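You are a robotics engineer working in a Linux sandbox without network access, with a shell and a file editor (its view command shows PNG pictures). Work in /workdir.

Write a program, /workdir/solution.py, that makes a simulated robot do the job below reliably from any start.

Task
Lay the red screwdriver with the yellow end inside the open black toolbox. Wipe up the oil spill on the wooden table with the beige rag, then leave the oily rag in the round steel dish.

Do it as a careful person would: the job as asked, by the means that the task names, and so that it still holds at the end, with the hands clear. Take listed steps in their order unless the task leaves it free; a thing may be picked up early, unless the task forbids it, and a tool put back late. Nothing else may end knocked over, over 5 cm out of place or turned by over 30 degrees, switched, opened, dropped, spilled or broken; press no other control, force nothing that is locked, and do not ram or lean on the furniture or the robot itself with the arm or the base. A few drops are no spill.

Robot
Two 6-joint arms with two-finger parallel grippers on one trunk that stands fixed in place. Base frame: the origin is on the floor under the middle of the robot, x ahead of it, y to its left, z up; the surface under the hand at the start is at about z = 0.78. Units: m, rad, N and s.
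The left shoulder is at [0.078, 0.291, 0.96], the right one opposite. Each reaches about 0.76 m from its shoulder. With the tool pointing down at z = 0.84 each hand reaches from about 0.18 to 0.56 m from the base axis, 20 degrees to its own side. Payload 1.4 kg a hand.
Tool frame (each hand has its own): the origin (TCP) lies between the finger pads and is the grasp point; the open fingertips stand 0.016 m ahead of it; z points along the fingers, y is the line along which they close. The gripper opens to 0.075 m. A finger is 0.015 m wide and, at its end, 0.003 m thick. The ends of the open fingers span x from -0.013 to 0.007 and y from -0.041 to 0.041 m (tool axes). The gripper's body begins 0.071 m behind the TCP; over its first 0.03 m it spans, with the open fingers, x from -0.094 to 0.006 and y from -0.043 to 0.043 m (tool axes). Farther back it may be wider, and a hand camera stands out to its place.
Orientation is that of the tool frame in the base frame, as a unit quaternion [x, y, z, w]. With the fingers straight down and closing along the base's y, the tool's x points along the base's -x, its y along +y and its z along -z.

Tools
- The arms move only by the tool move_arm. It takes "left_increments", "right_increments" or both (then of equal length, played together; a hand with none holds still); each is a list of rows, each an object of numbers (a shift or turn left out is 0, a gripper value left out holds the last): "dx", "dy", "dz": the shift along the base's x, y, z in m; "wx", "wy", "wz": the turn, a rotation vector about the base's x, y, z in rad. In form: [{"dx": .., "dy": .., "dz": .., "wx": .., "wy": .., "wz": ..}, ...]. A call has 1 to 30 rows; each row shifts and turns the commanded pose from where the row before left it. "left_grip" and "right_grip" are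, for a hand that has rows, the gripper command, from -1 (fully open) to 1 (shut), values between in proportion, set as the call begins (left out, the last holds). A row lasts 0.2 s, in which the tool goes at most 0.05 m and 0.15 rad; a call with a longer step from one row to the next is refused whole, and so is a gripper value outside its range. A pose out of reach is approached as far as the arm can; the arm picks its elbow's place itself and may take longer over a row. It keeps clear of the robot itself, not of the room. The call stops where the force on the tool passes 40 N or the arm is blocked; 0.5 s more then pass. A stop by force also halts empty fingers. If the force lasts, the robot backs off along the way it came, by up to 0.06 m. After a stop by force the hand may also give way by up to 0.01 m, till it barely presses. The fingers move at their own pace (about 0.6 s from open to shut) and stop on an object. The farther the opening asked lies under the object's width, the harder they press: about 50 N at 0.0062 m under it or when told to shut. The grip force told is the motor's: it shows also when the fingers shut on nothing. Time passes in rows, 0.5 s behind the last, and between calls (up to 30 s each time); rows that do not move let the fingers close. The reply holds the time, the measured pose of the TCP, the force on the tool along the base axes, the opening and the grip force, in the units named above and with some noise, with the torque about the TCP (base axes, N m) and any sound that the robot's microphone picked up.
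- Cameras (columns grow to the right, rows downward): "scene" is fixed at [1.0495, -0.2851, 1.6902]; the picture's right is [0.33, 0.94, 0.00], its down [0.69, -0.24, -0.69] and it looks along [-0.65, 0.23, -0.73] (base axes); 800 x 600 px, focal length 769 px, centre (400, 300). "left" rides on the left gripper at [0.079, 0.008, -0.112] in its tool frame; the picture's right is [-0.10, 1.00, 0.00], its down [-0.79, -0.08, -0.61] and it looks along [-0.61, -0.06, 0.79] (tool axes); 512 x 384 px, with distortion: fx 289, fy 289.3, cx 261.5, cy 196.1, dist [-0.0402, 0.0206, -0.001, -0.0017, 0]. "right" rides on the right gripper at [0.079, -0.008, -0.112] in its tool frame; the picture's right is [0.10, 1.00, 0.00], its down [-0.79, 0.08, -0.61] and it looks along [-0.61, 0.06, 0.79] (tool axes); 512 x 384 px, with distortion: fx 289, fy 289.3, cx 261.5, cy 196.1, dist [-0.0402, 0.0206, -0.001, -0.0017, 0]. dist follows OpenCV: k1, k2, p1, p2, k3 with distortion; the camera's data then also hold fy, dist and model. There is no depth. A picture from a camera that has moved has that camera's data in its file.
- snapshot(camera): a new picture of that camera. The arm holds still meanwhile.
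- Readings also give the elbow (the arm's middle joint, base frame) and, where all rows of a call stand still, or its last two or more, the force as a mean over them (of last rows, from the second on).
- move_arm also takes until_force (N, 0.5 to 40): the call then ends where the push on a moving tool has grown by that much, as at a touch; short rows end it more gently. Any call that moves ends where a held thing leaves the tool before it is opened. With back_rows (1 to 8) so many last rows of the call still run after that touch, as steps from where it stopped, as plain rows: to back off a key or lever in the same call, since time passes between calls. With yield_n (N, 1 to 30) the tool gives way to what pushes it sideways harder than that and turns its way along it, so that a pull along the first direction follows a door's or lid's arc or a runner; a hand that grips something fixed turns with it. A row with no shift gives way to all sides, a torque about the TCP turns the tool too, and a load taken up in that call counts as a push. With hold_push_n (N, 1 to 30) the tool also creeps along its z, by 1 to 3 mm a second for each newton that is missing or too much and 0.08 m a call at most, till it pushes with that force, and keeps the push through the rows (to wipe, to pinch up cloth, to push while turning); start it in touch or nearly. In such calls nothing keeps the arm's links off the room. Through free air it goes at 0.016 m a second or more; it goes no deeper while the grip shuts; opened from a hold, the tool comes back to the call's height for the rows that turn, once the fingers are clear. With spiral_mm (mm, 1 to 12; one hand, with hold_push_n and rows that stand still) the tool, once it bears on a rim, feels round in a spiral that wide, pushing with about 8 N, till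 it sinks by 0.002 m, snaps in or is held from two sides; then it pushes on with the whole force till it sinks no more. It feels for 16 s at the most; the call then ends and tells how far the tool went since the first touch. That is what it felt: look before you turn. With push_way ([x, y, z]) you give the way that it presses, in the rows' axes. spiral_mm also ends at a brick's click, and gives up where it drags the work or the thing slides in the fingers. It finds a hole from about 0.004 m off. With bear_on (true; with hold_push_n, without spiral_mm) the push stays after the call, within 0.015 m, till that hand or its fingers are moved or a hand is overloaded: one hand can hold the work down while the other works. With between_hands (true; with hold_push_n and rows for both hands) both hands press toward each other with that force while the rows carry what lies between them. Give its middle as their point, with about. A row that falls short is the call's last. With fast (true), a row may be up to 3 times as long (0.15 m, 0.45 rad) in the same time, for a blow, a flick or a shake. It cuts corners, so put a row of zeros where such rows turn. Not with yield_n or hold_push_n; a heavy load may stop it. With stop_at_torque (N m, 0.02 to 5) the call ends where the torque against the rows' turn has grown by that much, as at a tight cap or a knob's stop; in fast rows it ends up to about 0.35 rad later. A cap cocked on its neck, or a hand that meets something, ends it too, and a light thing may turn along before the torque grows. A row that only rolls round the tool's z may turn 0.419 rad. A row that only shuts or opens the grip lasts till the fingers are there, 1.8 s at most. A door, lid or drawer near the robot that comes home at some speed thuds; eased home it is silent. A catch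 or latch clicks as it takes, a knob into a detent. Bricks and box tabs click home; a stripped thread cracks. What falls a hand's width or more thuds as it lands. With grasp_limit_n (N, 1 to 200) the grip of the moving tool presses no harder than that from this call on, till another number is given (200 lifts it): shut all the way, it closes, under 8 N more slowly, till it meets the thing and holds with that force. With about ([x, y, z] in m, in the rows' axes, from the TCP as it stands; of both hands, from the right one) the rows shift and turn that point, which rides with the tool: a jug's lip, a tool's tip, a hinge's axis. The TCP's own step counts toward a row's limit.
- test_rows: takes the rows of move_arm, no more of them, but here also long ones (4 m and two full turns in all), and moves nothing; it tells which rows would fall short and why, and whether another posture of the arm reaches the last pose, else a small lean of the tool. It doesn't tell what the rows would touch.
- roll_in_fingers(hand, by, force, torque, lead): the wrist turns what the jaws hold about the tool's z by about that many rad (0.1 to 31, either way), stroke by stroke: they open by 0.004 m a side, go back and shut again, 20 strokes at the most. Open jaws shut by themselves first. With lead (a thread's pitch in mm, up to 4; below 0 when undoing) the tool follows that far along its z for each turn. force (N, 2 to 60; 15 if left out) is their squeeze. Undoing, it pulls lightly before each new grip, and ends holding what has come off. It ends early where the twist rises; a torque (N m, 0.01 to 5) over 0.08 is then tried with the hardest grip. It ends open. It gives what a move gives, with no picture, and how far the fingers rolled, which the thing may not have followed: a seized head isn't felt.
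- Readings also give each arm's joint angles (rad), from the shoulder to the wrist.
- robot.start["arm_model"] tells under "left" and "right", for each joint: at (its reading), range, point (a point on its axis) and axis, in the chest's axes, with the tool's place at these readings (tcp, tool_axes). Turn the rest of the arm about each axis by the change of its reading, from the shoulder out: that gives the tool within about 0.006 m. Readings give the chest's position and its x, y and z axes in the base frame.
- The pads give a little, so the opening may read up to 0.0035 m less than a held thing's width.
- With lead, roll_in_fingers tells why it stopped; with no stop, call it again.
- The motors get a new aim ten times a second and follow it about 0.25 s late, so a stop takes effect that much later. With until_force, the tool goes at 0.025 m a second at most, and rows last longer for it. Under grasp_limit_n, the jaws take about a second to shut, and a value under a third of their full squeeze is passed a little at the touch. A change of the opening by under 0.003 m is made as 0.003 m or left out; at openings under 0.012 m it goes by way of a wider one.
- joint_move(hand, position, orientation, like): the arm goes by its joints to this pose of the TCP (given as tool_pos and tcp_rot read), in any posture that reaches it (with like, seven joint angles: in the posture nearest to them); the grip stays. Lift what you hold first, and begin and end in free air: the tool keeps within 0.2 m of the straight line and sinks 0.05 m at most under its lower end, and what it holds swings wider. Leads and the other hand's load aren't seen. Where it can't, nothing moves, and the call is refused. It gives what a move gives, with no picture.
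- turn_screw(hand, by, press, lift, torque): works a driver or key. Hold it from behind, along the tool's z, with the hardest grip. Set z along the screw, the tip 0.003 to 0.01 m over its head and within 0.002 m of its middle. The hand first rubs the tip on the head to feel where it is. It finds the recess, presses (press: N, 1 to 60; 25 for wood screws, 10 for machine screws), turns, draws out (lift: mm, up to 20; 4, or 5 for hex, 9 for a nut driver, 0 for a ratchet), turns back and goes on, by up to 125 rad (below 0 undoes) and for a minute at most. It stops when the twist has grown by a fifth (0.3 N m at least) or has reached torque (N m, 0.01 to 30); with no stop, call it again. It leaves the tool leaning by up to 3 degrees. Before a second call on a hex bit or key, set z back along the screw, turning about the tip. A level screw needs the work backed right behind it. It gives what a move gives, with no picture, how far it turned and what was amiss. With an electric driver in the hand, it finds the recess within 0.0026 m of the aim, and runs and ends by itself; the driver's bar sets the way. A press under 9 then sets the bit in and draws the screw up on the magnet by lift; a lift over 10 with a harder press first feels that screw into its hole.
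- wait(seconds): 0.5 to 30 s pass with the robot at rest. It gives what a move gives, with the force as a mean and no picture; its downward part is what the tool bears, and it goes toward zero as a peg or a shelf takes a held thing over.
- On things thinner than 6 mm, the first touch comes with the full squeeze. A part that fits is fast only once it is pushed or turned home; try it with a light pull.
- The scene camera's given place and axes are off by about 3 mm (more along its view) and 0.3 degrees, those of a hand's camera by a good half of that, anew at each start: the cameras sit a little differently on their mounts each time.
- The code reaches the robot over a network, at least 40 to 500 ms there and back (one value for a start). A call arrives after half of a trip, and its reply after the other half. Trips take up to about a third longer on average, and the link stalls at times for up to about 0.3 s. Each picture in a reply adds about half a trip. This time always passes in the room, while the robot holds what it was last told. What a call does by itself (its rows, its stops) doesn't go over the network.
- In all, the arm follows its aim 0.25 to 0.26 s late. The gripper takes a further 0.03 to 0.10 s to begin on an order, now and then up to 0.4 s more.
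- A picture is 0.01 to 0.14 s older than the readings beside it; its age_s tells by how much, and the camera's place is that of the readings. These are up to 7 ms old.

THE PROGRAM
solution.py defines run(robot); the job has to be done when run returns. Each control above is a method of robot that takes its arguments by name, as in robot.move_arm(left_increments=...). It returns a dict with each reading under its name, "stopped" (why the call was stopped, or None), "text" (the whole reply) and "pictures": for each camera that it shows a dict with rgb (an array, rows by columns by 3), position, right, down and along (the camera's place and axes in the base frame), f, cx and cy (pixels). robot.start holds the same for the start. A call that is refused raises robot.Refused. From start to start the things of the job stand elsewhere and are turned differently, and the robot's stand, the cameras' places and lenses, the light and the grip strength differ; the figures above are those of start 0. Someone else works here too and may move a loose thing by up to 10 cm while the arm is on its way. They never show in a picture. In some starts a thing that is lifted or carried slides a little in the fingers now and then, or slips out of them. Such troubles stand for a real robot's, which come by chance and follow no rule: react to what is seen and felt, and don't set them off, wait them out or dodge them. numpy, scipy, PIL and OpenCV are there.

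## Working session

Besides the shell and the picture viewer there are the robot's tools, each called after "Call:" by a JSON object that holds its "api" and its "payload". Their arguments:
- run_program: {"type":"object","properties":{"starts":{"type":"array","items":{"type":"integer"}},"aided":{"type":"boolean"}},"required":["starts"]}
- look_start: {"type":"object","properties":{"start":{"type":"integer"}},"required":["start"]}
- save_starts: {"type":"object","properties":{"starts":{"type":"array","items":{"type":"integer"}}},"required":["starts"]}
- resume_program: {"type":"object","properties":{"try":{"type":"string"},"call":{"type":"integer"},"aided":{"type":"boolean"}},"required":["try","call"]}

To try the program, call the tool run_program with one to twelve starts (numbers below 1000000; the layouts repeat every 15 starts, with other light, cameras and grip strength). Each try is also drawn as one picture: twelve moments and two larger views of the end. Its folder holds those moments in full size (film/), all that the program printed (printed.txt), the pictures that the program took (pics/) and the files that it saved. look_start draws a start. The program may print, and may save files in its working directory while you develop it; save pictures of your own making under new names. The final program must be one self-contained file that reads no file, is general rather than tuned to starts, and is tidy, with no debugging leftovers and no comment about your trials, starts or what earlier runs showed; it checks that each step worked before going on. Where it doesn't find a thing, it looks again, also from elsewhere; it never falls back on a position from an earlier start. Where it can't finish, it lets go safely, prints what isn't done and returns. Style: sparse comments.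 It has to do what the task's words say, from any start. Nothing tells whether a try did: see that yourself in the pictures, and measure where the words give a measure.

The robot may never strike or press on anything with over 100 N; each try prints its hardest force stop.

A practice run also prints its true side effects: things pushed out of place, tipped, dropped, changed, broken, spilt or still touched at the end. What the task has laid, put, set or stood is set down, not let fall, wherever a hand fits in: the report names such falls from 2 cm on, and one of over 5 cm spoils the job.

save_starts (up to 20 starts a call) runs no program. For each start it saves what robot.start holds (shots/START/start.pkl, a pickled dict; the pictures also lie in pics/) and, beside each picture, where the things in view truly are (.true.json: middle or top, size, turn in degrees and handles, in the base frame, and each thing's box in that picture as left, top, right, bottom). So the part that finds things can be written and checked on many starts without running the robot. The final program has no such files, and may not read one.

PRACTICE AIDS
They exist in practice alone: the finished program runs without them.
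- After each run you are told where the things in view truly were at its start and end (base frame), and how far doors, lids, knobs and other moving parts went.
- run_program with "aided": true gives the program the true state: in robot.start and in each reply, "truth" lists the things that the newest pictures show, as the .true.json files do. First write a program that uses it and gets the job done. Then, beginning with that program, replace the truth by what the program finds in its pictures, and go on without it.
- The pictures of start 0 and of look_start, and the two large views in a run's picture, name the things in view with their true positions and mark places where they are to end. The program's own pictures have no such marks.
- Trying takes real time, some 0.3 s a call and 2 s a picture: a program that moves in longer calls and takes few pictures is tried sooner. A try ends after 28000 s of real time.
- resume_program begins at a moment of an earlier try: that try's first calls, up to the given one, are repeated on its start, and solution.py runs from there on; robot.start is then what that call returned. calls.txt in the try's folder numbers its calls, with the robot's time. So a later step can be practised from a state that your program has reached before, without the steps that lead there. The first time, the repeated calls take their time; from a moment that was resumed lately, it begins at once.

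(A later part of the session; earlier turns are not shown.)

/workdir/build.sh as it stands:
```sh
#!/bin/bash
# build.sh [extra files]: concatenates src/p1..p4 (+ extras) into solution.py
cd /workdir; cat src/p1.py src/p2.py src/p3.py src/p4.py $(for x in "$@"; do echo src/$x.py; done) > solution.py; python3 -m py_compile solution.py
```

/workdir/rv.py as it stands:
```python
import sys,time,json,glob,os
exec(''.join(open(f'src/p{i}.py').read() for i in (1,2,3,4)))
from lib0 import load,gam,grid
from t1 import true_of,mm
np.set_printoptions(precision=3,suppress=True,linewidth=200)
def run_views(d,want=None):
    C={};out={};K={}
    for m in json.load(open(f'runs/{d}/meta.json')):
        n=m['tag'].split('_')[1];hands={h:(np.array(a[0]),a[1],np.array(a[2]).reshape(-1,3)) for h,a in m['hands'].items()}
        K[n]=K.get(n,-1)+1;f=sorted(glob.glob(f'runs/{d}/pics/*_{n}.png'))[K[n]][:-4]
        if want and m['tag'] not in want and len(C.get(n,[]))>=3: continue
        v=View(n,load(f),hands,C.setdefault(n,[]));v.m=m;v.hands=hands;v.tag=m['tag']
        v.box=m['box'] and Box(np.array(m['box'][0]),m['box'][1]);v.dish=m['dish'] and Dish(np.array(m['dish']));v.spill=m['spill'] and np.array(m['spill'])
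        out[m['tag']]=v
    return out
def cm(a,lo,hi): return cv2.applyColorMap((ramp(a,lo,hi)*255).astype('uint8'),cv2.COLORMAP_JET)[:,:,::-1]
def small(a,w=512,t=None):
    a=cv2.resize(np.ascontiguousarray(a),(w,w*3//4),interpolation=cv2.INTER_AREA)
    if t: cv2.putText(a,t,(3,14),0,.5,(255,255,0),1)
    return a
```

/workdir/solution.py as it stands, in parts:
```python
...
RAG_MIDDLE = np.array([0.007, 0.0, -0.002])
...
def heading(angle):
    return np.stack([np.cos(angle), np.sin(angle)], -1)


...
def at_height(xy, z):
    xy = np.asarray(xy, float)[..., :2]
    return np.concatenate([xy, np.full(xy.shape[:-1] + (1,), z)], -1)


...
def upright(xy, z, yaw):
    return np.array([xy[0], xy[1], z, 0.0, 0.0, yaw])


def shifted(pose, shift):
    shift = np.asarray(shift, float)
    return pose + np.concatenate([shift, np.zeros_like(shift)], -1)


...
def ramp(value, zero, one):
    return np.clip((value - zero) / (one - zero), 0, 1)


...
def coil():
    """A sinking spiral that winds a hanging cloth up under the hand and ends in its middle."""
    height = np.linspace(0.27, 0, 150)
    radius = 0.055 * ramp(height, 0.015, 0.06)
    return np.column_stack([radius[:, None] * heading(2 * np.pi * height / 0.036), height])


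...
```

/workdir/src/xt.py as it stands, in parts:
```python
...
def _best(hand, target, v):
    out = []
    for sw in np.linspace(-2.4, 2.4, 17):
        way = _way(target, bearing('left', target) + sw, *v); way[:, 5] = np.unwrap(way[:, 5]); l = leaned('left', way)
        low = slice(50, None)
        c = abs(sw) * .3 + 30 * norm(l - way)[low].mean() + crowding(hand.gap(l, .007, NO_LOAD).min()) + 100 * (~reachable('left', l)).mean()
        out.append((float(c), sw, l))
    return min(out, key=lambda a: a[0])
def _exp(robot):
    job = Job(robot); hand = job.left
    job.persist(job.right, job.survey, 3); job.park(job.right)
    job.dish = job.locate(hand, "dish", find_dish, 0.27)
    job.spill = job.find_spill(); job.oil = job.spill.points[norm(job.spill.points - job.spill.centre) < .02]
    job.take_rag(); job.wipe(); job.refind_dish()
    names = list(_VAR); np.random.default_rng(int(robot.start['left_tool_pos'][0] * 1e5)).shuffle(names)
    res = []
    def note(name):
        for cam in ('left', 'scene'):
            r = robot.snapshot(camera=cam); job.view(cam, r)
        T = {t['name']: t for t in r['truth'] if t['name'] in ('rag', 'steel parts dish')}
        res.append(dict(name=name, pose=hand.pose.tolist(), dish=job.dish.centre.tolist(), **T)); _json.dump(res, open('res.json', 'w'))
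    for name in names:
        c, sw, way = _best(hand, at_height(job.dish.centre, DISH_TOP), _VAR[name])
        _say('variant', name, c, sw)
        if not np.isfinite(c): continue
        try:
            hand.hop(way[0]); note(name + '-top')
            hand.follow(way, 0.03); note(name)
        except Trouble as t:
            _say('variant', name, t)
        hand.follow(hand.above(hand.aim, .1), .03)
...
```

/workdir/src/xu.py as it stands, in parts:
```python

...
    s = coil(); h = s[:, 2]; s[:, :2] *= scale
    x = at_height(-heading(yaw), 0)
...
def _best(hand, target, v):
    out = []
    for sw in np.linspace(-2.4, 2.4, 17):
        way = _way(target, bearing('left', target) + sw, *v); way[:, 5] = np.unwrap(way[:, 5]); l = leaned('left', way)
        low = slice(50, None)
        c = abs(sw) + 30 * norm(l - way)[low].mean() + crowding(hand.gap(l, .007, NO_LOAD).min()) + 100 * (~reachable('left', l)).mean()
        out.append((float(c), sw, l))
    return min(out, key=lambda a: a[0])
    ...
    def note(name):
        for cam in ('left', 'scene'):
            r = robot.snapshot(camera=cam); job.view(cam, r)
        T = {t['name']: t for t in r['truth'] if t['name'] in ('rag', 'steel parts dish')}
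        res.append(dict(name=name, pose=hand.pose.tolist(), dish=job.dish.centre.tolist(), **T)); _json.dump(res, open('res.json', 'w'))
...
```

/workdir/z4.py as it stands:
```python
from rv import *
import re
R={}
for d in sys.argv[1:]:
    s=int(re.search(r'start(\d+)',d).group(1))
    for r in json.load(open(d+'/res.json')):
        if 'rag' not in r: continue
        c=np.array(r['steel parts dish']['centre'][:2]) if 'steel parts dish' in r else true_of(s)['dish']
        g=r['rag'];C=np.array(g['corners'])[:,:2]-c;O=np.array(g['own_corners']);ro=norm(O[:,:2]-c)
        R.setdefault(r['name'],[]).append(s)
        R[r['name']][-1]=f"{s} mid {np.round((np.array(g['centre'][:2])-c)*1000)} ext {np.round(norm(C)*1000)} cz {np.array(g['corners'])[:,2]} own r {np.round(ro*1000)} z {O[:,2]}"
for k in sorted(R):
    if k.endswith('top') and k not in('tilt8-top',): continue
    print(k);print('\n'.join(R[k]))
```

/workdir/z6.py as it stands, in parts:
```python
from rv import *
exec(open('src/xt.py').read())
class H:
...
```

Call:
{"api": "run_program", "payload": {"starts": [105,121,186,218,266,314], "aided": true}}

```text
start 105: the program ran to its end; ended at 207 s after 94 calls; force stops 0; side effects: rag is still touched; picture: runs/027_start105/film.png
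truly, at the start (base frame, m): insulated flat screwdriver middle [0.287, -0.15, 0.792], turned 51.0 degrees; toolbox top [0.53, -0.44, 0.784], turned -180.0 degrees; rag middle [0.621, 0.144, 0.793], its own corners [[0.597, 0.082, 0.781], [0.498, 0.185, 0.794], [0.596, 0.165, 0.805], [0.755, 0.075, 0.781]], 27% lying open; parts dish top [0.274, 0.105, 0.794], turned 152.0 degrees; front-end toolbox latch middle [0.38, -0.235, 0.873], turned to 165.0 degrees (shut 0.0, open 165.0); steel parts dish middle [0.274, 0.105, 0.801], turned 152.0 degrees; small adjustable wrench middle [0.452, -0.249, 0.79], turned 90.0 degrees; large ratchet middle [0.49, -0.234, 0.798], turned -90.0 degrees; short extension bar middle [0.53, -0.215, 0.792], turned -90.0 degrees; teal flat screwdriver middle [0.556, -0.264, 0.792], turned -97.0 degrees; brown cross-head screwdriver middle [0.59, -0.265, 0.796], turned -90.0 degrees; small ratchet middle [0.624, -0.243, 0.795], turned -90.0 degrees; toolbox middle [0.526, -0.44, 0.855], turned -180.0 degrees
truly, at the end (base frame, m): insulated flat screwdriver middle [0.287, -0.15, 0.792], turned 51.0 degrees; toolbox top [0.53, -0.44, 0.784], turned -180.0 degrees; rag middle [0.269, 0.098, 0.866], its own corners [[0.221, 0.106, 0.799], [0.247, 0.153, 0.838], [0.264, 0.108, 0.916], [0.263, 0.079, 0.809]], 10% lying open; parts dish top [0.274, 0.105, 0.794], turned 152.0 degrees; steel parts dish middle [0.274, 0.105, 0.801], turned 152.0 degrees; front-end toolbox latch middle [0.38, -0.235, 0.873], turned to 165.0 degrees (shut 0.0, open 165.0); small adjustable wrench middle [0.452, -0.249, 0.79], turned 90.0 degrees; large ratchet middle [0.49, -0.234, 0.798], turned -90.0 degrees; toolbox middle [0.526, -0.44, 0.855], turned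 -180.0 degrees; short extension bar middle [0.53, -0.215, 0.792], turned -90.0 degrees; teal flat screwdriver middle [0.556, -0.264, 0.792], turned -97.0 degrees; large adjustable wrench middle [0.519, -0.479, 0.794], turned -94.0 degrees; brown cross-head screwdriver middle [0.59, -0.265, 0.796], turned -90.0 degrees; small ratchet middle [0.624, -0.243, 0.795], turned -90.0 degrees; large adjustable wrench worm middle [0.501, -0.596, 0.796], turned to 1858.1 degrees (shut 0.0, open 2555.0); large adjustable wrench jaw middle [0.48, -0.624, 0.796], slid to 0.032 (shut 0.0, open 0.044)
truly, parts that move: front-end toolbox latch turns from 0 (shut) to 165 (open) degrees: 165 at the start, 165 to 165 on the way, 165 at the end; large adjustable wrench worm turns from 0 (shut) to 2555 (open) degrees: 1858.1 at the start, 1858.1 to 1858.1 on the way, 1858.1 at the end; large adjustable wrench jaw slides from 0 (shut) to 44 (open) mm: 32 at the start, 32 to 32 on the way, 32 at the end; medium adjustable wrench jaw slides from 0 (shut) to 35 (open) mm: 20.8 at the start, 20.8 to 20.8 on the way, 20.8 at the end; toolbox lid turns from 0 (shut) to 112 (open) degrees: 112 at the start, 112 to 112 on the way, 112 at the end; carrying handle turns from 0 (shut) to 90 (open) degrees: 0 at the start, 0 to 0 on the way, 0 at the end; medium adjustable wrench worm turns from 0 (shut) to 2555 (open) degrees: 1509.7 at the start, 1509.7 to 1509.7 on the way, 1509.7 at the end; small adjustable wrench jaw slides from 0 (shut) to 23 (open) mm: 10.7 at the start, 10.7 to 10.7 on the way, 10.7 at the end
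calls 94 cpu 10

start 121: the program ran to its end; ended at 196 s after 97 calls; force stops 0; side effects: rag is still touched; picture: runs/027_start121/film.png
truly, at the start (base frame, m): insulated flat screwdriver middle [0.272, -0.192, 0.792], turned -146.0 degrees; toolbox top [0.53, -0.29, 0.784], turned -180.0 degrees; rag middle [0.621, 0.293, 0.793], its own corners [[0.597, 0.232, 0.781], [0.498, 0.335, 0.794], [0.596, 0.315, 0.805], [0.755, 0.224, 0.781]], 27% lying open; parts dish top [0.368, 0.306, 0.794], turned 89.0 degrees; front-end toolbox latch middle [0.38, -0.085, 0.873], turned to 165.0 degrees (shut 0.0, open 165.0); steel parts dish middle [0.368, 0.306, 0.801], turned 89.0 degrees; small adjustable wrench middle [0.452, -0.1, 0.79], turned 90.0 degrees; small adjustable wrench worm middle [0.457, -0.037, 0.79], turned to 1161.3 degrees (shut 0.0, open 2555.0); small adjustable wrench jaw middle [0.461, -0.02, 0.791], slid to 0.0107 (shut 0.0, open 0.023); large ratchet middle [0.49, -0.084, 0.798], turned -90.0 degrees; large ratchet lever middle [0.503, -0.169, 0.803], turned to 25.0 degrees (shut -25.0, open 25.0); short extension bar middle [0.53, -0.065, 0.792], turned -90.0 degrees; teal flat screwdriver middle [0.555, -0.114, 0.792], turned -97.0 degrees; toolbox middle [0.526, -0.29, 0.855], turned -180.0 degrees; brown cross-head screwdriver middle [0.59, -0.115, 0.796], turned -90.0 degrees; small ratchet middle [0.624, -0.093, 0.795], turned -90.0 degrees
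truly, at the end (base frame, m): insulated flat screwdriver middle [0.272, -0.192, 0.792], turned -146.0 degrees; toolbox top [0.53, -0.29, 0.784], turned -180.0 degrees; rag middle [0.37, 0.316, 0.868], its own corners [[0.358, 0.319, 0.795], [0.369, 0.372, 0.823], [0.368, 0.318, 0.914], [0.371, 0.243, 0.811]], 9% lying open; steel parts dish middle [0.368, 0.306, 0.801], turned 89.0 degrees; chair-end toolbox latch middle [0.38, -0.495, 0.873], turned to 165.0 degrees (shut 0.0, open 165.0); toolbox middle [0.526, -0.29, 0.855], turned -180.0 degrees; large adjustable wrench middle [0.518, -0.33, 0.794], turned -94.0 degrees; large ratchet lever middle [0.503, -0.169, 0.803], turned to 25.0 degrees (shut -25.0, open 25.0); small adjustable wrench middle [0.452, -0.1, 0.79], turned 90.0 degrees; small adjustable wrench jaw middle [0.461, -0.02, 0.791], slid to 0.0107 (shut 0.0, open 0.023); large ratchet middle [0.49, -0.084, 0.798], turned -90.0 degrees; small adjustable wrench worm middle [0.457, -0.037, 0.79], turned to 1161.3 degrees (shut 0.0, open 2555.0); medium adjustable wrench middle [0.601, -0.345, 0.792], turned -93.0 degrees; medium adjustable wrench jaw middle [0.576, -0.462, 0.794], slid to 0.0208 (shut 0.0, open 0.035); medium adjustable wrench worm middle [0.588, -0.438, 0.793], turned to 1509.7 degrees (shut 0.0, open 2555.0); short extension bar middle [0.53, -0.065, 0.792], turned -90.0 degrees
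truly, parts that move: front-end toolbox latch turns from 0 (shut) to 165 (open) degrees: 165 at the start, 165 to 165 on the way, 165 at the end; small adjustable wrench worm turns from 0 (shut) to 2555 (open) degrees: 1161.3 at the start, 1161.3 to 1161.3 on the way, 1161.3 at the end; small adjustable wrench jaw slides from 0 (shut) to 23 (open) mm: 10.7 at the start, 10.7 to 10.7 on the way, 10.7 at the end; large ratchet lever turns from -25 (shut) to 25 (open) degrees: 25 at the start, 25 to 25 on the way, 25 at the end; medium adjustable wrench jaw slides from 0 (shut) to 35 (open) mm: 20.8 at the start, 20.8 to 20.8 on the way, 20.8 at the end; medium adjustable wrench worm turns from 0 (shut) to 2555 (open) degrees: 1509.7 at the start, 1509.7 to 1509.7 on the way, 1509.7 at the end; chair-end toolbox latch turns from 0 (shut) to 165 (open) degrees: 165 at the start, 165 to 165 on the way, 165 at the end; toolbox lid turns from 0 (shut) to 112 (open) degrees: 112 at the start, 112 to 112 on the way, 112 at the end
calls 97 cpu 10

start 186: the program ran to its end; ended at 199 s after 99 calls; force stops 0; side effects: rag is still touched; picture: runs/027_start186/film.png
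truly, at the start (base frame, m): insulated flat screwdriver middle [0.283, -0.231, 0.792], turned 163.0 degrees; toolbox top [0.53, -0.44, 0.784], turned -180.0 degrees; rag middle [0.621, 0.144, 0.793], its own corners [[0.597, 0.082, 0.781], [0.498, 0.185, 0.794], [0.596, 0.165, 0.805], [0.755, 0.075, 0.781]], 27% lying open; parts dish top [0.305, 0.172, 0.794], turned -110.0 degrees; front-end toolbox latch middle [0.38, -0.235, 0.873], turned to 165.0 degrees (shut 0.0, open 165.0); steel parts dish middle [0.305, 0.172, 0.801], turned -110.0 degrees; small adjustable wrench jaw middle [0.461, -0.169, 0.791], slid to 0.0107 (shut 0.0, open 0.023); small adjustable wrench middle [0.452, -0.249, 0.79], turned 90.0 degrees; large ratchet middle [0.49, -0.234, 0.798], turned -90.0 degrees; short extension bar middle [0.53, -0.215, 0.792], turned -90.0 degrees; teal flat screwdriver middle [0.556, -0.264, 0.792], turned -97.0 degrees; brown cross-head screwdriver middle [0.59, -0.265, 0.796], turned -90.0 degrees; small ratchet middle [0.624, -0.243, 0.795], turned -90.0 degrees; toolbox middle [0.526, -0.44, 0.855], turned -180.0 degrees; large adjustable wrench middle [0.519, -0.479, 0.794], turned -94.0 degrees
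truly, at the end (base frame, m): insulated flat screwdriver middle [0.283, -0.231, 0.792], turned 163.0 degrees; toolbox top [0.53, -0.44, 0.784], turned -180.0 degrees; rag middle [0.3, 0.171, 0.859], its own corners [[0.296, 0.166, 0.795], [0.231, 0.185, 0.824], [0.295, 0.175, 0.908], [0.306, 0.139, 0.797]], 10% lying open; parts dish top [0.305, 0.172, 0.794], turned -110.0 degrees; steel parts dish middle [0.305, 0.172, 0.801], turned -110.0 degrees; front-end toolbox latch middle [0.38, -0.235, 0.873], turned to 165.0 degrees (shut 0.0, open 165.0); small adjustable wrench middle [0.452, -0.249, 0.79], turned 90.0 degrees; large ratchet middle [0.49, -0.234, 0.798], turned -90.0 degrees; small adjustable wrench jaw middle [0.461, -0.169, 0.791], slid to 0.0107 (shut 0.0, open 0.023); toolbox middle [0.526, -0.44, 0.855], turned -180.0 degrees; short extension bar middle [0.53, -0.215, 0.792], turned -90.0 degrees; teal flat screwdriver middle [0.556, -0.264, 0.792], turned -97.0 degrees; large adjustable wrench middle [0.519, -0.479, 0.794], turned -94.0 degrees; brown cross-head screwdriver middle [0.59, -0.265, 0.796], turned -90.0 degrees; small ratchet middle [0.624, -0.243, 0.795], turned -90.0 degrees; large adjustable wrench worm middle [0.501, -0.596, 0.796], turned to 1858.1 degrees (shut 0.0, open 2555.0)
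truly, parts that move: front-end toolbox latch turns from 0 (shut) to 165 (open) degrees: 165 at the start, 165 to 165 on the way, 165 at the end; small adjustable wrench jaw slides from 0 (shut) to 23 (open) mm: 10.7 at the start, 10.7 to 10.7 on the way, 10.7 at the end; large adjustable wrench worm turns from 0 (shut) to 2555 (open) degrees: 1858.1 at the start, 1858.1 to 1858.1 on the way, 1858.1 at the end; large adjustable wrench jaw slides from 0 (shut) to 44 (open) mm: 32 at the start, 32 to 32 on the way, 32 at the end; medium adjustable wrench worm turns from 0 (shut) to 2555 (open) degrees: 1509.7 at the start, 1509.7 to 1509.7 on the way, 1509.7 at the end; medium adjustable wrench jaw slides from 0 (shut) to 35 (open) mm: 20.8 at the start, 20.8 to 20.8 on the way, 20.8 at the end; toolbox lid turns from 0 (shut) to 112 (open) degrees: 112 at the start, 112 to 112 on the way, 112 at the end; large ratchet lever turns from -25 (shut) to 25 (open) degrees: 25 at the start, 25 to 25 on the way, 25 at the end
calls 99 cpu 10

start 218: the program ran to its end; ended at 195 s after 98 calls; force stops 0; side effects: rag is still touched; picture: runs/027_start218/film.png
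truly, at the start (base frame, m): insulated flat screwdriver middle [0.29, -0.219, 0.792], turned -82.0 degrees; toolbox top [0.53, -0.39, 0.784], turned -180.0 degrees; rag middle [0.621, 0.194, 0.793], its own corners [[0.597, 0.132, 0.781], [0.498, 0.235, 0.794], [0.596, 0.215, 0.805], [0.755, 0.125, 0.781]], 27% lying open; parts dish top [0.263, 0.077, 0.794], turned 92.0 degrees; front-end toolbox latch middle [0.38, -0.185, 0.873], turned to 165.0 degrees (shut 0.0, open 165.0); steel parts dish middle [0.263, 0.077, 0.801], turned 92.0 degrees; small adjustable wrench worm middle [0.457, -0.137, 0.79], turned to 1161.3 degrees (shut 0.0, open 2555.0); small adjustable wrench jaw middle [0.461, -0.119, 0.791], slid to 0.0107 (shut 0.0, open 0.023); small adjustable wrench middle [0.452, -0.199, 0.79], turned 90.0 degrees; large ratchet middle [0.49, -0.184, 0.798], turned -90.0 degrees; short extension bar middle [0.53, -0.165, 0.792], turned -90.0 degrees; large ratchet lever middle [0.503, -0.269, 0.803], turned to 25.0 degrees (shut -25.0, open 25.0); teal flat screwdriver middle [0.556, -0.214, 0.792], turned -97.0 degrees; brown cross-head screwdriver middle [0.59, -0.215, 0.796], turned -90.0 degrees; small ratchet middle [0.624, -0.193, 0.795], turned -90.0 degrees; toolbox middle [0.526, -0.39, 0.855], turned -180.0 degrees
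truly, at the end (base frame, m): insulated flat screwdriver middle [0.29, -0.219, 0.792], turned -82.0 degrees; toolbox top [0.53, -0.39, 0.784], turned -180.0 degrees; rag middle [0.264, 0.075, 0.873], its own corners [[0.244, 0.048, 0.797], [0.232, 0.126, 0.849], [0.253, 0.086, 0.91], [0.25, 0.016, 0.81]], 9% lying open; parts dish top [0.263, 0.077, 0.794], turned 92.0 degrees; steel parts dish middle [0.263, 0.077, 0.801], turned 92.0 degrees; front-end toolbox latch middle [0.38, -0.185, 0.873], turned to 165.0 degrees (shut 0.0, open 165.0); small adjustable wrench middle [0.452, -0.199, 0.79], turned 90.0 degrees; large ratchet lever middle [0.503, -0.269, 0.803], turned to 25.0 degrees (shut -25.0, open 25.0); toolbox middle [0.526, -0.39, 0.855], turned -180.0 degrees; small adjustable wrench worm middle [0.457, -0.137, 0.79], turned to 1161.3 degrees (shut 0.0, open 2555.0); large ratchet middle [0.49, -0.184, 0.798], turned -90.0 degrees; small adjustable wrench jaw middle [0.461, -0.119, 0.791], slid to 0.0107 (shut 0.0, open 0.023); large adjustable wrench middle [0.519, -0.429, 0.794], turned -94.0 degrees; short extension bar middle [0.53, -0.165, 0.792], turned -90.0 degrees; teal flat screwdriver middle [0.556, -0.214, 0.792], turned -97.0 degrees; brown cross-head screwdriver middle [0.59, -0.215, 0.796], turned -90.0 degrees
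truly, parts that move: front-end toolbox latch turns from 0 (shut) to 165 (open) degrees: 165 at the start, 165 to 165 on the way, 165 at the end; small adjustable wrench worm turns from 0 (shut) to 2555 (open) degrees: 1161.3 at the start, 1161.3 to 1161.3 on the way, 1161.3 at the end; small adjustable wrench jaw slides from 0 (shut) to 23 (open) mm: 10.7 at the start, 10.7 to 10.7 on the way, 10.7 at the end; large ratchet lever turns from -25 (shut) to 25 (open) degrees: 25 at the start, 25 to 25 on the way, 25 at the end; toolbox lid turns from 0 (shut) to 112 (open) degrees: 112 at the start, 112 to 112 on the way, 112 at the end; large adjustable wrench worm turns from 0 (shut) to 2555 (open) degrees: 1858.1 at the start, 1858.1 to 1858.1 on the way, 1858.1 at the end; large adjustable wrench jaw slides from 0 (shut) to 44 (open) mm: 32 at the start, 32 to 32 on the way, 32 at the end; chair-end toolbox latch turns from 0 (shut) to 165 (open) degrees: 165 at the start, 165 to 165 on the way, 165 at the end
calls 98 cpu 10

start 266: the program ran to its end; ended at 233 s after 96 calls; force stops 0; side effects: rag is still touched; picture: runs/027_start266/film.png
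truly, at the start (base frame, m): insulated flat screwdriver middle [0.316, -0.248, 0.792], turned 66.0 degrees; toolbox top [0.53, -0.39, 0.784], turned -180.0 degrees; rag middle [0.621, 0.194, 0.793], its own corners [[0.597, 0.132, 0.781], [0.498, 0.235, 0.794], [0.596, 0.215, 0.805], [0.755, 0.125, 0.781]], 27% lying open; parts dish top [0.32, 0.071, 0.794], turned -152.0 degrees; front-end toolbox latch middle [0.38, -0.185, 0.873], turned to 165.0 degrees (shut 0.0, open 165.0); steel parts dish middle [0.32, 0.071, 0.801], turned -152.0 degrees; small adjustable wrench middle [0.452, -0.199, 0.79], turned 90.0 degrees; small adjustable wrench worm middle [0.457, -0.137, 0.79], turned to 1161.3 degrees (shut 0.0, open 2555.0); small adjustable wrench jaw middle [0.461, -0.119, 0.791], slid to 0.0107 (shut 0.0, open 0.023); large ratchet middle [0.49, -0.184, 0.798], turned -90.0 degrees; short extension bar middle [0.53, -0.165, 0.792], turned -90.0 degrees; teal flat screwdriver middle [0.556, -0.214, 0.792], turned -97.0 degrees; brown cross-head screwdriver middle [0.59, -0.215, 0.796], turned -90.0 degrees; toolbox middle [0.526, -0.39, 0.855], turned -180.0 degrees; small ratchet middle [0.624, -0.193, 0.795], turned -90.0 degrees; large adjustable wrench middle [0.519, -0.429, 0.794], turned -94.0 degrees
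truly, at the end (base frame, m): insulated flat screwdriver middle [0.316, -0.248, 0.792], turned 66.0 degrees; toolbox top [0.53, -0.39, 0.784], turned -180.0 degrees; rag middle [0.318, 0.071, 0.871], its own corners [[0.313, 0.089, 0.796], [0.296, 0.125, 0.835], [0.308, 0.077, 0.911], [0.313, 0.04, 0.802]], 9% lying open; parts dish top [0.32, 0.071, 0.794], turned -152.0 degrees; steel parts dish middle [0.32, 0.071, 0.801], turned -152.0 degrees; front-end toolbox latch middle [0.38, -0.185, 0.873], turned to 165.0 degrees (shut 0.0, open 165.0); small adjustable wrench jaw middle [0.461, -0.119, 0.791], slid to 0.0107 (shut 0.0, open 0.023); small adjustable wrench worm middle [0.457, -0.137, 0.79], turned to 1161.3 degrees (shut 0.0, open 2555.0); small adjustable wrench middle [0.452, -0.199, 0.79], turned 90.0 degrees; toolbox middle [0.526, -0.39, 0.855], turned -180.0 degrees; large ratchet middle [0.49, -0.184, 0.798], turned -90.0 degrees; short extension bar middle [0.53, -0.165, 0.792], turned -90.0 degrees; large adjustable wrench middle [0.519, -0.429, 0.794], turned -94.0 degrees; teal flat screwdriver middle [0.556, -0.214, 0.792], turned -97.0 degrees; brown cross-head screwdriver middle [0.59, -0.215, 0.796], turned -90.0 degrees; large adjustable wrench worm middle [0.501, -0.546, 0.796], turned to 1858.1 degrees (shut 0.0, open 2555.0)
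truly, parts that move: front-end toolbox latch turns from 0 (shut) to 165 (open) degrees: 165 at the start, 165 to 165 on the way, 165 at the end; small adjustable wrench worm turns from 0 (shut) to 2555 (open) degrees: 1161.3 at the start, 1161.3 to 1161.3 on the way, 1161.3 at the end; small adjustable wrench jaw slides from 0 (shut) to 23 (open) mm: 10.7 at the start, 10.7 to 10.7 on the way, 10.7 at the end; large adjustable wrench worm turns from 0 (shut) to 2555 (open) degrees: 1858.1 at the start, 1858.1 to 1858.1 on the way, 1858.1 at the end; large adjustable wrench jaw slides from 0 (shut) to 44 (open) mm: 32 at the start, 32 to 32 on the way, 32 at the end; medium adjustable wrench worm turns from 0 (shut) to 2555 (open) degrees: 1509.7 at the start, 1509.7 to 1509.7 on the way, 1509.7 at the end; medium adjustable wrench jaw slides from 0 (shut) to 35 (open) mm: 20.8 at the start, 20.8 to 20.8 on the way, 20.8 at the end; toolbox lid turns from 0 (shut) to 112 (open) degrees: 112 at the start, 112 to 112 on the way, 112 at the end
calls 96 cpu 10

start 314: the program ran to its end; ended at 210 s after 94 calls; force stops 0; side effects: rag is still touched; picture: runs/027_start314/film.png
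truly, at the start (base frame, m): insulated flat screwdriver middle [0.337, -0.172, 0.792], turned 151.0 degrees; toolbox top [0.58, -0.34, 0.784], turned -180.0 degrees; rag middle [0.671, 0.243, 0.793], its own corners [[0.647, 0.182, 0.781], [0.548, 0.285, 0.794], [0.646, 0.265, 0.805], [0.805, 0.174, 0.781]], 27% lying open; parts dish top [0.373, 0.199, 0.794], turned -24.0 degrees; front-end toolbox latch middle [0.43, -0.135, 0.873], turned to 165.0 degrees (shut 0.0, open 165.0); steel parts dish middle [0.373, 0.199, 0.801], turned -24.0 degrees; small adjustable wrench middle [0.502, -0.15, 0.79], turned 90.0 degrees; small adjustable wrench worm middle [0.507, -0.087, 0.79], turned to 1161.3 degrees (shut 0.0, open 2555.0); small adjustable wrench jaw middle [0.511, -0.07, 0.791], slid to 0.0107 (shut 0.0, open 0.023); large ratchet middle [0.54, -0.134, 0.798], turned -90.0 degrees; short extension bar middle [0.58, -0.115, 0.792], turned -90.0 degrees; teal flat screwdriver middle [0.605, -0.164, 0.792], turned -97.0 degrees; brown cross-head screwdriver middle [0.64, -0.165, 0.796], turned -90.0 degrees; toolbox middle [0.576, -0.34, 0.855], turned -180.0 degrees; small ratchet middle [0.674, -0.143, 0.795], turned -90.0 degrees; large adjustable wrench middle [0.568, -0.38, 0.794], turned -94.0 degrees
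truly, at the end (base frame, m): insulated flat screwdriver middle [0.337, -0.172, 0.792], turned 151.0 degrees; toolbox top [0.58, -0.34, 0.784], turned -180.0 degrees; rag middle [0.374, 0.197, 0.873], its own corners [[0.415, 0.21, 0.795], [0.433, 0.216, 0.858], [0.373, 0.194, 0.918], [0.336, 0.163, 0.795]], 10% lying open; parts dish top [0.373, 0.199, 0.794], turned -24.0 degrees; steel parts dish middle [0.373, 0.199, 0.801], turned -24.0 degrees; front-end toolbox latch middle [0.43, -0.135, 0.873], turned to 165.0 degrees (shut 0.0, open 165.0); chair-end toolbox latch middle [0.43, -0.545, 0.873], turned to 165.0 degrees (shut 0.0, open 165.0); small adjustable wrench jaw middle [0.511, -0.07, 0.791], slid to 0.0107 (shut 0.0, open 0.023); small adjustable wrench worm middle [0.507, -0.087, 0.79], turned to 1161.3 degrees (shut 0.0, open 2555.0); toolbox middle [0.576, -0.34, 0.855], turned -180.0 degrees; small adjustable wrench middle [0.502, -0.15, 0.79], turned 90.0 degrees; large adjustable wrench middle [0.568, -0.38, 0.794], turned -94.0 degrees; large ratchet middle [0.54, -0.134, 0.798], turned -90.0 degrees; short extension bar middle [0.58, -0.115, 0.792], turned -90.0 degrees; large adjustable wrench worm middle [0.551, -0.496, 0.796], turned to 1858.1 degrees (shut 0.0, open 2555.0); large adjustable wrench jaw middle [0.529, -0.524, 0.796], slid to 0.032 (shut 0.0, open 0.044)
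truly, parts that move: front-end toolbox latch turns from 0 (shut) to 165 (open) degrees: 165 at the start, 165 to 165 on the way, 165 at the end; small adjustable wrench worm turns from 0 (shut) to 2555 (open) degrees: 1161.3 at the start, 1161.3 to 1161.3 on the way, 1161.3 at the end; small adjustable wrench jaw slides from 0 (shut) to 23 (open) mm: 10.7 at the start, 10.7 to 10.7 on the way, 10.7 at the end; large adjustable wrench worm turns from 0 (shut) to 2555 (open) degrees: 1858.1 at the start, 1858.1 to 1858.1 on the way, 1858.1 at the end; large adjustable wrench jaw slides from 0 (shut) to 44 (open) mm: 32 at the start, 32 to 32 on the way, 32 at the end; medium adjustable wrench jaw slides from 0 (shut) to 35 (open) mm: 20.8 at the start, 20.8 to 20.8 on the way, 20.8 at the end; medium adjustable wrench worm turns from 0 (shut) to 2555 (open) degrees: 1509.7 at the start, 1509.7 to 1509.7 on the way, 1509.7 at the end; toolbox lid turns from 0 (shut) to 112 (open) degrees: 112 at the start, 112 to 112 on the way, 112 at the end
calls 94 cpu 10
```

```bash
cd /workdir && cp final_v1.py solution.py; sed -i "s/k!='now-top'/k not in('tilt8-top',)/; s/ z {g\['centre'\]\[2\]} top {g\['top_z'\]}//; s/ disherr {[^}]*}//" z4.py; python z4.py runs/027_*; grep -h "^variant" runs/027_*/log.txt | awk '{printf "%s %.1f %.1f; ", $2,$3,$4}'
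```

```text
now0
105 mid [-2. -8.] ext [ 88. 100.  87.  50.] cz [0.816 0.812 0.824 0.804] own r [ 27.  82.   9. 100.] z [0.795 0.802 0.824 0.812]
121 mid [-3. -3.] ext [77. 73. 62. 59.] cz [0.836 0.83  0.815 0.799] own r [22. 57.  4. 50.] z [0.795 0.795 0.825 0.795]
186 mid [ 0. -5.] ext [67. 61. 77. 63.] cz [0.821 0.797 0.838 0.802] own r [34. 46.  8. 58.] z [0.795 0.795 0.822 0.797]
218 mid [ 2. -6.] ext [64. 77. 62. 63.] cz [0.813 0.833 0.814 0.805] own r [35. 49.  6. 53.] z [0.795 0.797 0.823 0.795]
266 mid [12. -4.] ext [ 62. 121. 100.  69.] cz [0.802 0.781 0.814 0.818] own r [ 30.  54.   5. 121.] z [0.798 0.795 0.824 0.781]
314 mid [ 4. -2.] ext [67. 60. 73. 62.] cz [0.816 0.795 0.828 0.8  ] own r [12. 53.  2. 45.] z [0.795 0.795 0.829 0.795]
off
105 mid [-5. -1.] ext [79. 73. 72. 62.] cz [0.825 0.83  0.826 0.811] own r [53. 61. 13. 49.] z [0.798 0.796 0.825 0.801]
121 mid [ 2. 13.] ext [69. 63. 66. 87.] cz [0.822 0.807 0.81  0.828] own r [21. 70. 13. 63.] z [0.795 0.823 0.829 0.807]
186 mid [-6.  4.] ext [113.  62.  67.  75.] cz [0.813 0.799 0.814 0.836] own r [ 11. 112.  11.  31.] z [0.794 0.812 0.82  0.797]
218 mid [-6.  3.] ext [ 93.  69.  65. 104.] cz [0.818 0.819 0.808 0.825] own r [ 41. 107.  13.  61.] z [0.794 0.818 0.82  0.795]
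266 mid [-5.  4.] ext [62. 67. 57. 97.] cz [0.799 0.812 0.804 0.786] own r [16. 97. 15. 52.] z [0.795 0.786 0.824 0.795]
314 mid [ 0. 10.] ext [ 76.  64.  71. 104.] cz [0.828 0.801 0.831 0.822] own r [ 49. 104.   8.  34.] z [0.796 0.817 0.827 0.795]
tilt4
105 mid [-2. -1.] ext [60. 93. 74. 69.] cz [0.802 0.831 0.847 0.818] own r [15. 69. 13. 73.] z [0.795 0.823 0.823 0.845]
121 mid [  3. -17.] ext [68. 81. 63. 55.] cz [0.818 0.829 0.803 0.809] own r [25. 65. 20. 64.] z [0.794 0.81  0.827 0.805]
186 mid [-4. -9.] ext [ 64. 103.  63.  68.] cz [0.809 0.789 0.812 0.816] own r [34. 99. 19. 61.] z [0.795 0.783 0.823 0.798]
218 mid [ 5. 10.] ext [ 62.  61. 119. 113.] cz [0.804 0.816 0.781 0.787] own r [ 13.  57.   9. 119.] z [0.794 0.796 0.82  0.781]
266 mid [1. 5.] ext [69. 66. 64. 71.] cz [0.818 0.808 0.805 0.825] own r [11. 53.  8. 42.] z [0.795 0.795 0.826 0.795]
314 mid [7. 4.] ext [ 64.  70. 102.  84.] cz [0.812 0.819 0.825 0.827] own r [ 39. 104.   9.  36.] z [0.795 0.822 0.827 0.795]
tilt6o
105 mid [-7.  2.] ext [ 96. 103.  67.  72.] cz [0.82  0.818 0.816 0.83 ] own r [39. 99. 12. 53.] z [0.8   0.811 0.826 0.824]
121 mid [20. 17.] ext [ 66.  52. 105. 123.] cz [0.81  0.806 0.781 0.826] own r [ 51. 105.  23.  52.] z [0.795 0.781 0.827 0.804]
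186 mid [11.  1.] ext [62. 66. 85. 90.] cz [0.804 0.814 0.827 0.819] own r [35. 57. 10. 32.] z [0.795 0.818 0.823 0.795]
218 mid [-3. 10.] ext [90. 64. 96. 78.] cz [0.83  0.817 0.828 0.829] own r [27. 90.  9. 57.] z [0.795 0.824 0.824 0.803]
266 mid [-3. -1.] ext [65. 75. 60. 73.] cz [0.807 0.828 0.81  0.825] own r [32. 54.  6. 27.] z [0.795 0.796 0.825 0.795]
314 mid [11.  8.] ext [ 66.  66. 106.  94.] cz [0.81  0.814 0.823 0.838] own r [ 62. 106.  11.  60.] z [0.795 0.823 0.827 0.8  ]
tilt8
105 mid [-2. -1.] ext [61. 92. 67. 71.] cz [0.802 0.835 0.815 0.825] own r [25. 81. 10. 55.] z [0.795 0.814 0.827 0.808]
121 mid [  6. -14.] ext [84. 75. 64. 65.] cz [0.819 0.827 0.805 0.809] own r [19. 85. 18. 36.] z [0.795 0.813 0.824 0.795]
186 mid [-3. -9.] ext [72. 93. 66. 63.] cz [0.828 0.806 0.81  0.799] own r [39. 85. 16. 46.] z [0.795 0.794 0.821 0.795]
218 mid [ 1. 11.] ext [ 63.  71. 102.  65.] cz [0.812 0.823 0.83  0.818] own r [18. 55.  8. 71.] z [0.795 0.795 0.825 0.823]
266 mid [0. 6.] ext [67. 65. 69. 71.] cz [0.815 0.805 0.816 0.826] own r [27. 50.  7. 39.] z [0.8   0.795 0.826 0.795]
314 mid [10.  5.] ext [ 63.  65. 102.  77.] cz [0.804 0.813 0.815 0.832] own r [ 41. 102.   9.  47.] z [0.795 0.811 0.827 0.795]
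tilt8-top
105 mid [-73. -14.] ext [148.  86.  43.  68.] cz [1.079 1.003 0.949 0.998] own r [ 76. 130.  73.  39.] z [0.915 1.061 1.084 0.921]
121 mid [-38. -29.] ext [ 65. 137.  92.  53.] cz [0.954 1.057 1.012 0.942] own r [ 42. 137.  46.  14.] z [0.931 1.057 1.085 0.946]
186 mid [-72. -31.] ext [142. 146.  21.  62.] cz [1.039 1.069 1.033 0.924] own r [118. 141.  69.  62.] z [0.931 1.064 1.084 0.915]
218 mid [-71.   2.] ext [133.  95.  62.  77.] cz [1.07  1.048 0.918 0.92 ] own r [117. 127.  70.  62.] z [0.946 1.07  1.083 0.918]
266 mid [-73.  -9.] ext [136.  95.  22.  83.] cz [1.052 1.032 0.944 0.974] own r [ 99. 132.  70.  22.] z [0.936 1.052 1.084 0.927]
314 mid [-33.  14.] ext [90. 76. 21. 70.] cz [1.057 0.944 1.032 1.095] own r [45. 42. 48. 72.] z [0.958 1.07  1.089 0.911]
tilt8s
105 mid [-7.  1.] ext [66. 94. 70. 71.] cz [0.815 0.826 0.822 0.827] own r [48. 89. 11. 67.] z [0.795 0.811 0.825 0.831]
121 mid [10. 14.] ext [59. 64. 65. 99.] cz [0.805 0.804 0.815 0.824] own r [44. 68. 22. 53.] z [0.795 0.802 0.827 0.803]
186 mid [8. 2.] ext [ 62.  66. 106.  76.] cz [0.807 0.811 0.832 0.826] own r [ 42. 105.  10.  44.] z [0.795 0.82  0.821 0.795]
218 mid [-5. 11.] ext [77. 55. 97. 79.] cz [0.825 0.801 0.824 0.831] own r [41. 67.  9. 61.] z [0.795 0.821 0.825 0.801]
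266 mid [-7.  6.] ext [68. 63. 61. 74.] cz [0.823 0.804 0.805 0.834] own r [25. 61. 10. 53.] z [0.795 0.799 0.826 0.797]
314 mid [10.  3.] ext [64. 71. 85. 91.] cz [0.807 0.821 0.822 0.827] own r [62. 85. 10. 23.] z [0.799 0.817 0.825 0.795]
now0 0.2 0.0; tilt8s 1.5 1.8; tilt4 1.5 1.5; tilt8 1.5 1.8; tilt6o 1.6 1.5; off 0.9 -0.3; tilt8 1.5 1.8; now0 0.3 0.0; tilt6o 1.5 -1.8; tilt4 1.5 1.5; tilt8s 1.5 -1.8; off 0.8 -0.6; tilt8s 1.5 -1.8; tilt8 1.5 1.8; now0 0.2 0.0; tilt4 1.5 1.5; tilt6o 1.6 -1.8; off 0.6 0.0; tilt4 1.5 1.5; tilt8 1.5 1.8; tilt8s 1.5 1.8; tilt6o 1.8 1.8; off 1.0 -0.3; now0 0.2 0.0; now0 0.5 0.6; tilt4 1.5 1.8; tilt8 1.5 1.8; tilt6o 1.7 -1.8; tilt8s 1.5 1.8; off 0.7 0.0; tilt6o 1.5 -1.8; tilt8s 1.5 -1.8; tilt4 1.5 -1.8; off 0.7 -0.3; now0 0.3 0.0; tilt8 1.5 -1.8; 
```

```bash
cd /workdir && cmp solution.py final_v1.py
python - <<'E'
s=open('src/xt.py').read()
a=s.index('def _way');b=s.index('def _best')
s=s[:a]+'''def _way(target, yaw, off, lo, hi, scale):
    s = coil(); h = s[:, 2]; s[:, :2] *= scale
    x = at_height(-heading(yaw), 0)
    return shifted(upright(target, target[2], yaw), s + (0.006 + off * ramp(h, lo, hi))[:, None] * x)
_VAR = {'A': (0, 0, .05, 1), 'B': (.014, 0, .05, 1), 'C': (.035, .05, .09, 1), 'D': (.028, 0, .11, 1), 'E': (.012, 0, .05, 1.27), 'F': (.025, .04, .1, 1.27)}
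'''+s[b:]
open('src/xu.py','w').write(s.replace("; note(name + '-top')","").replace('abs(sw) * .3','abs(sw)'))
E
./build.sh dbg xu && echo ok
```

```text
ok
```

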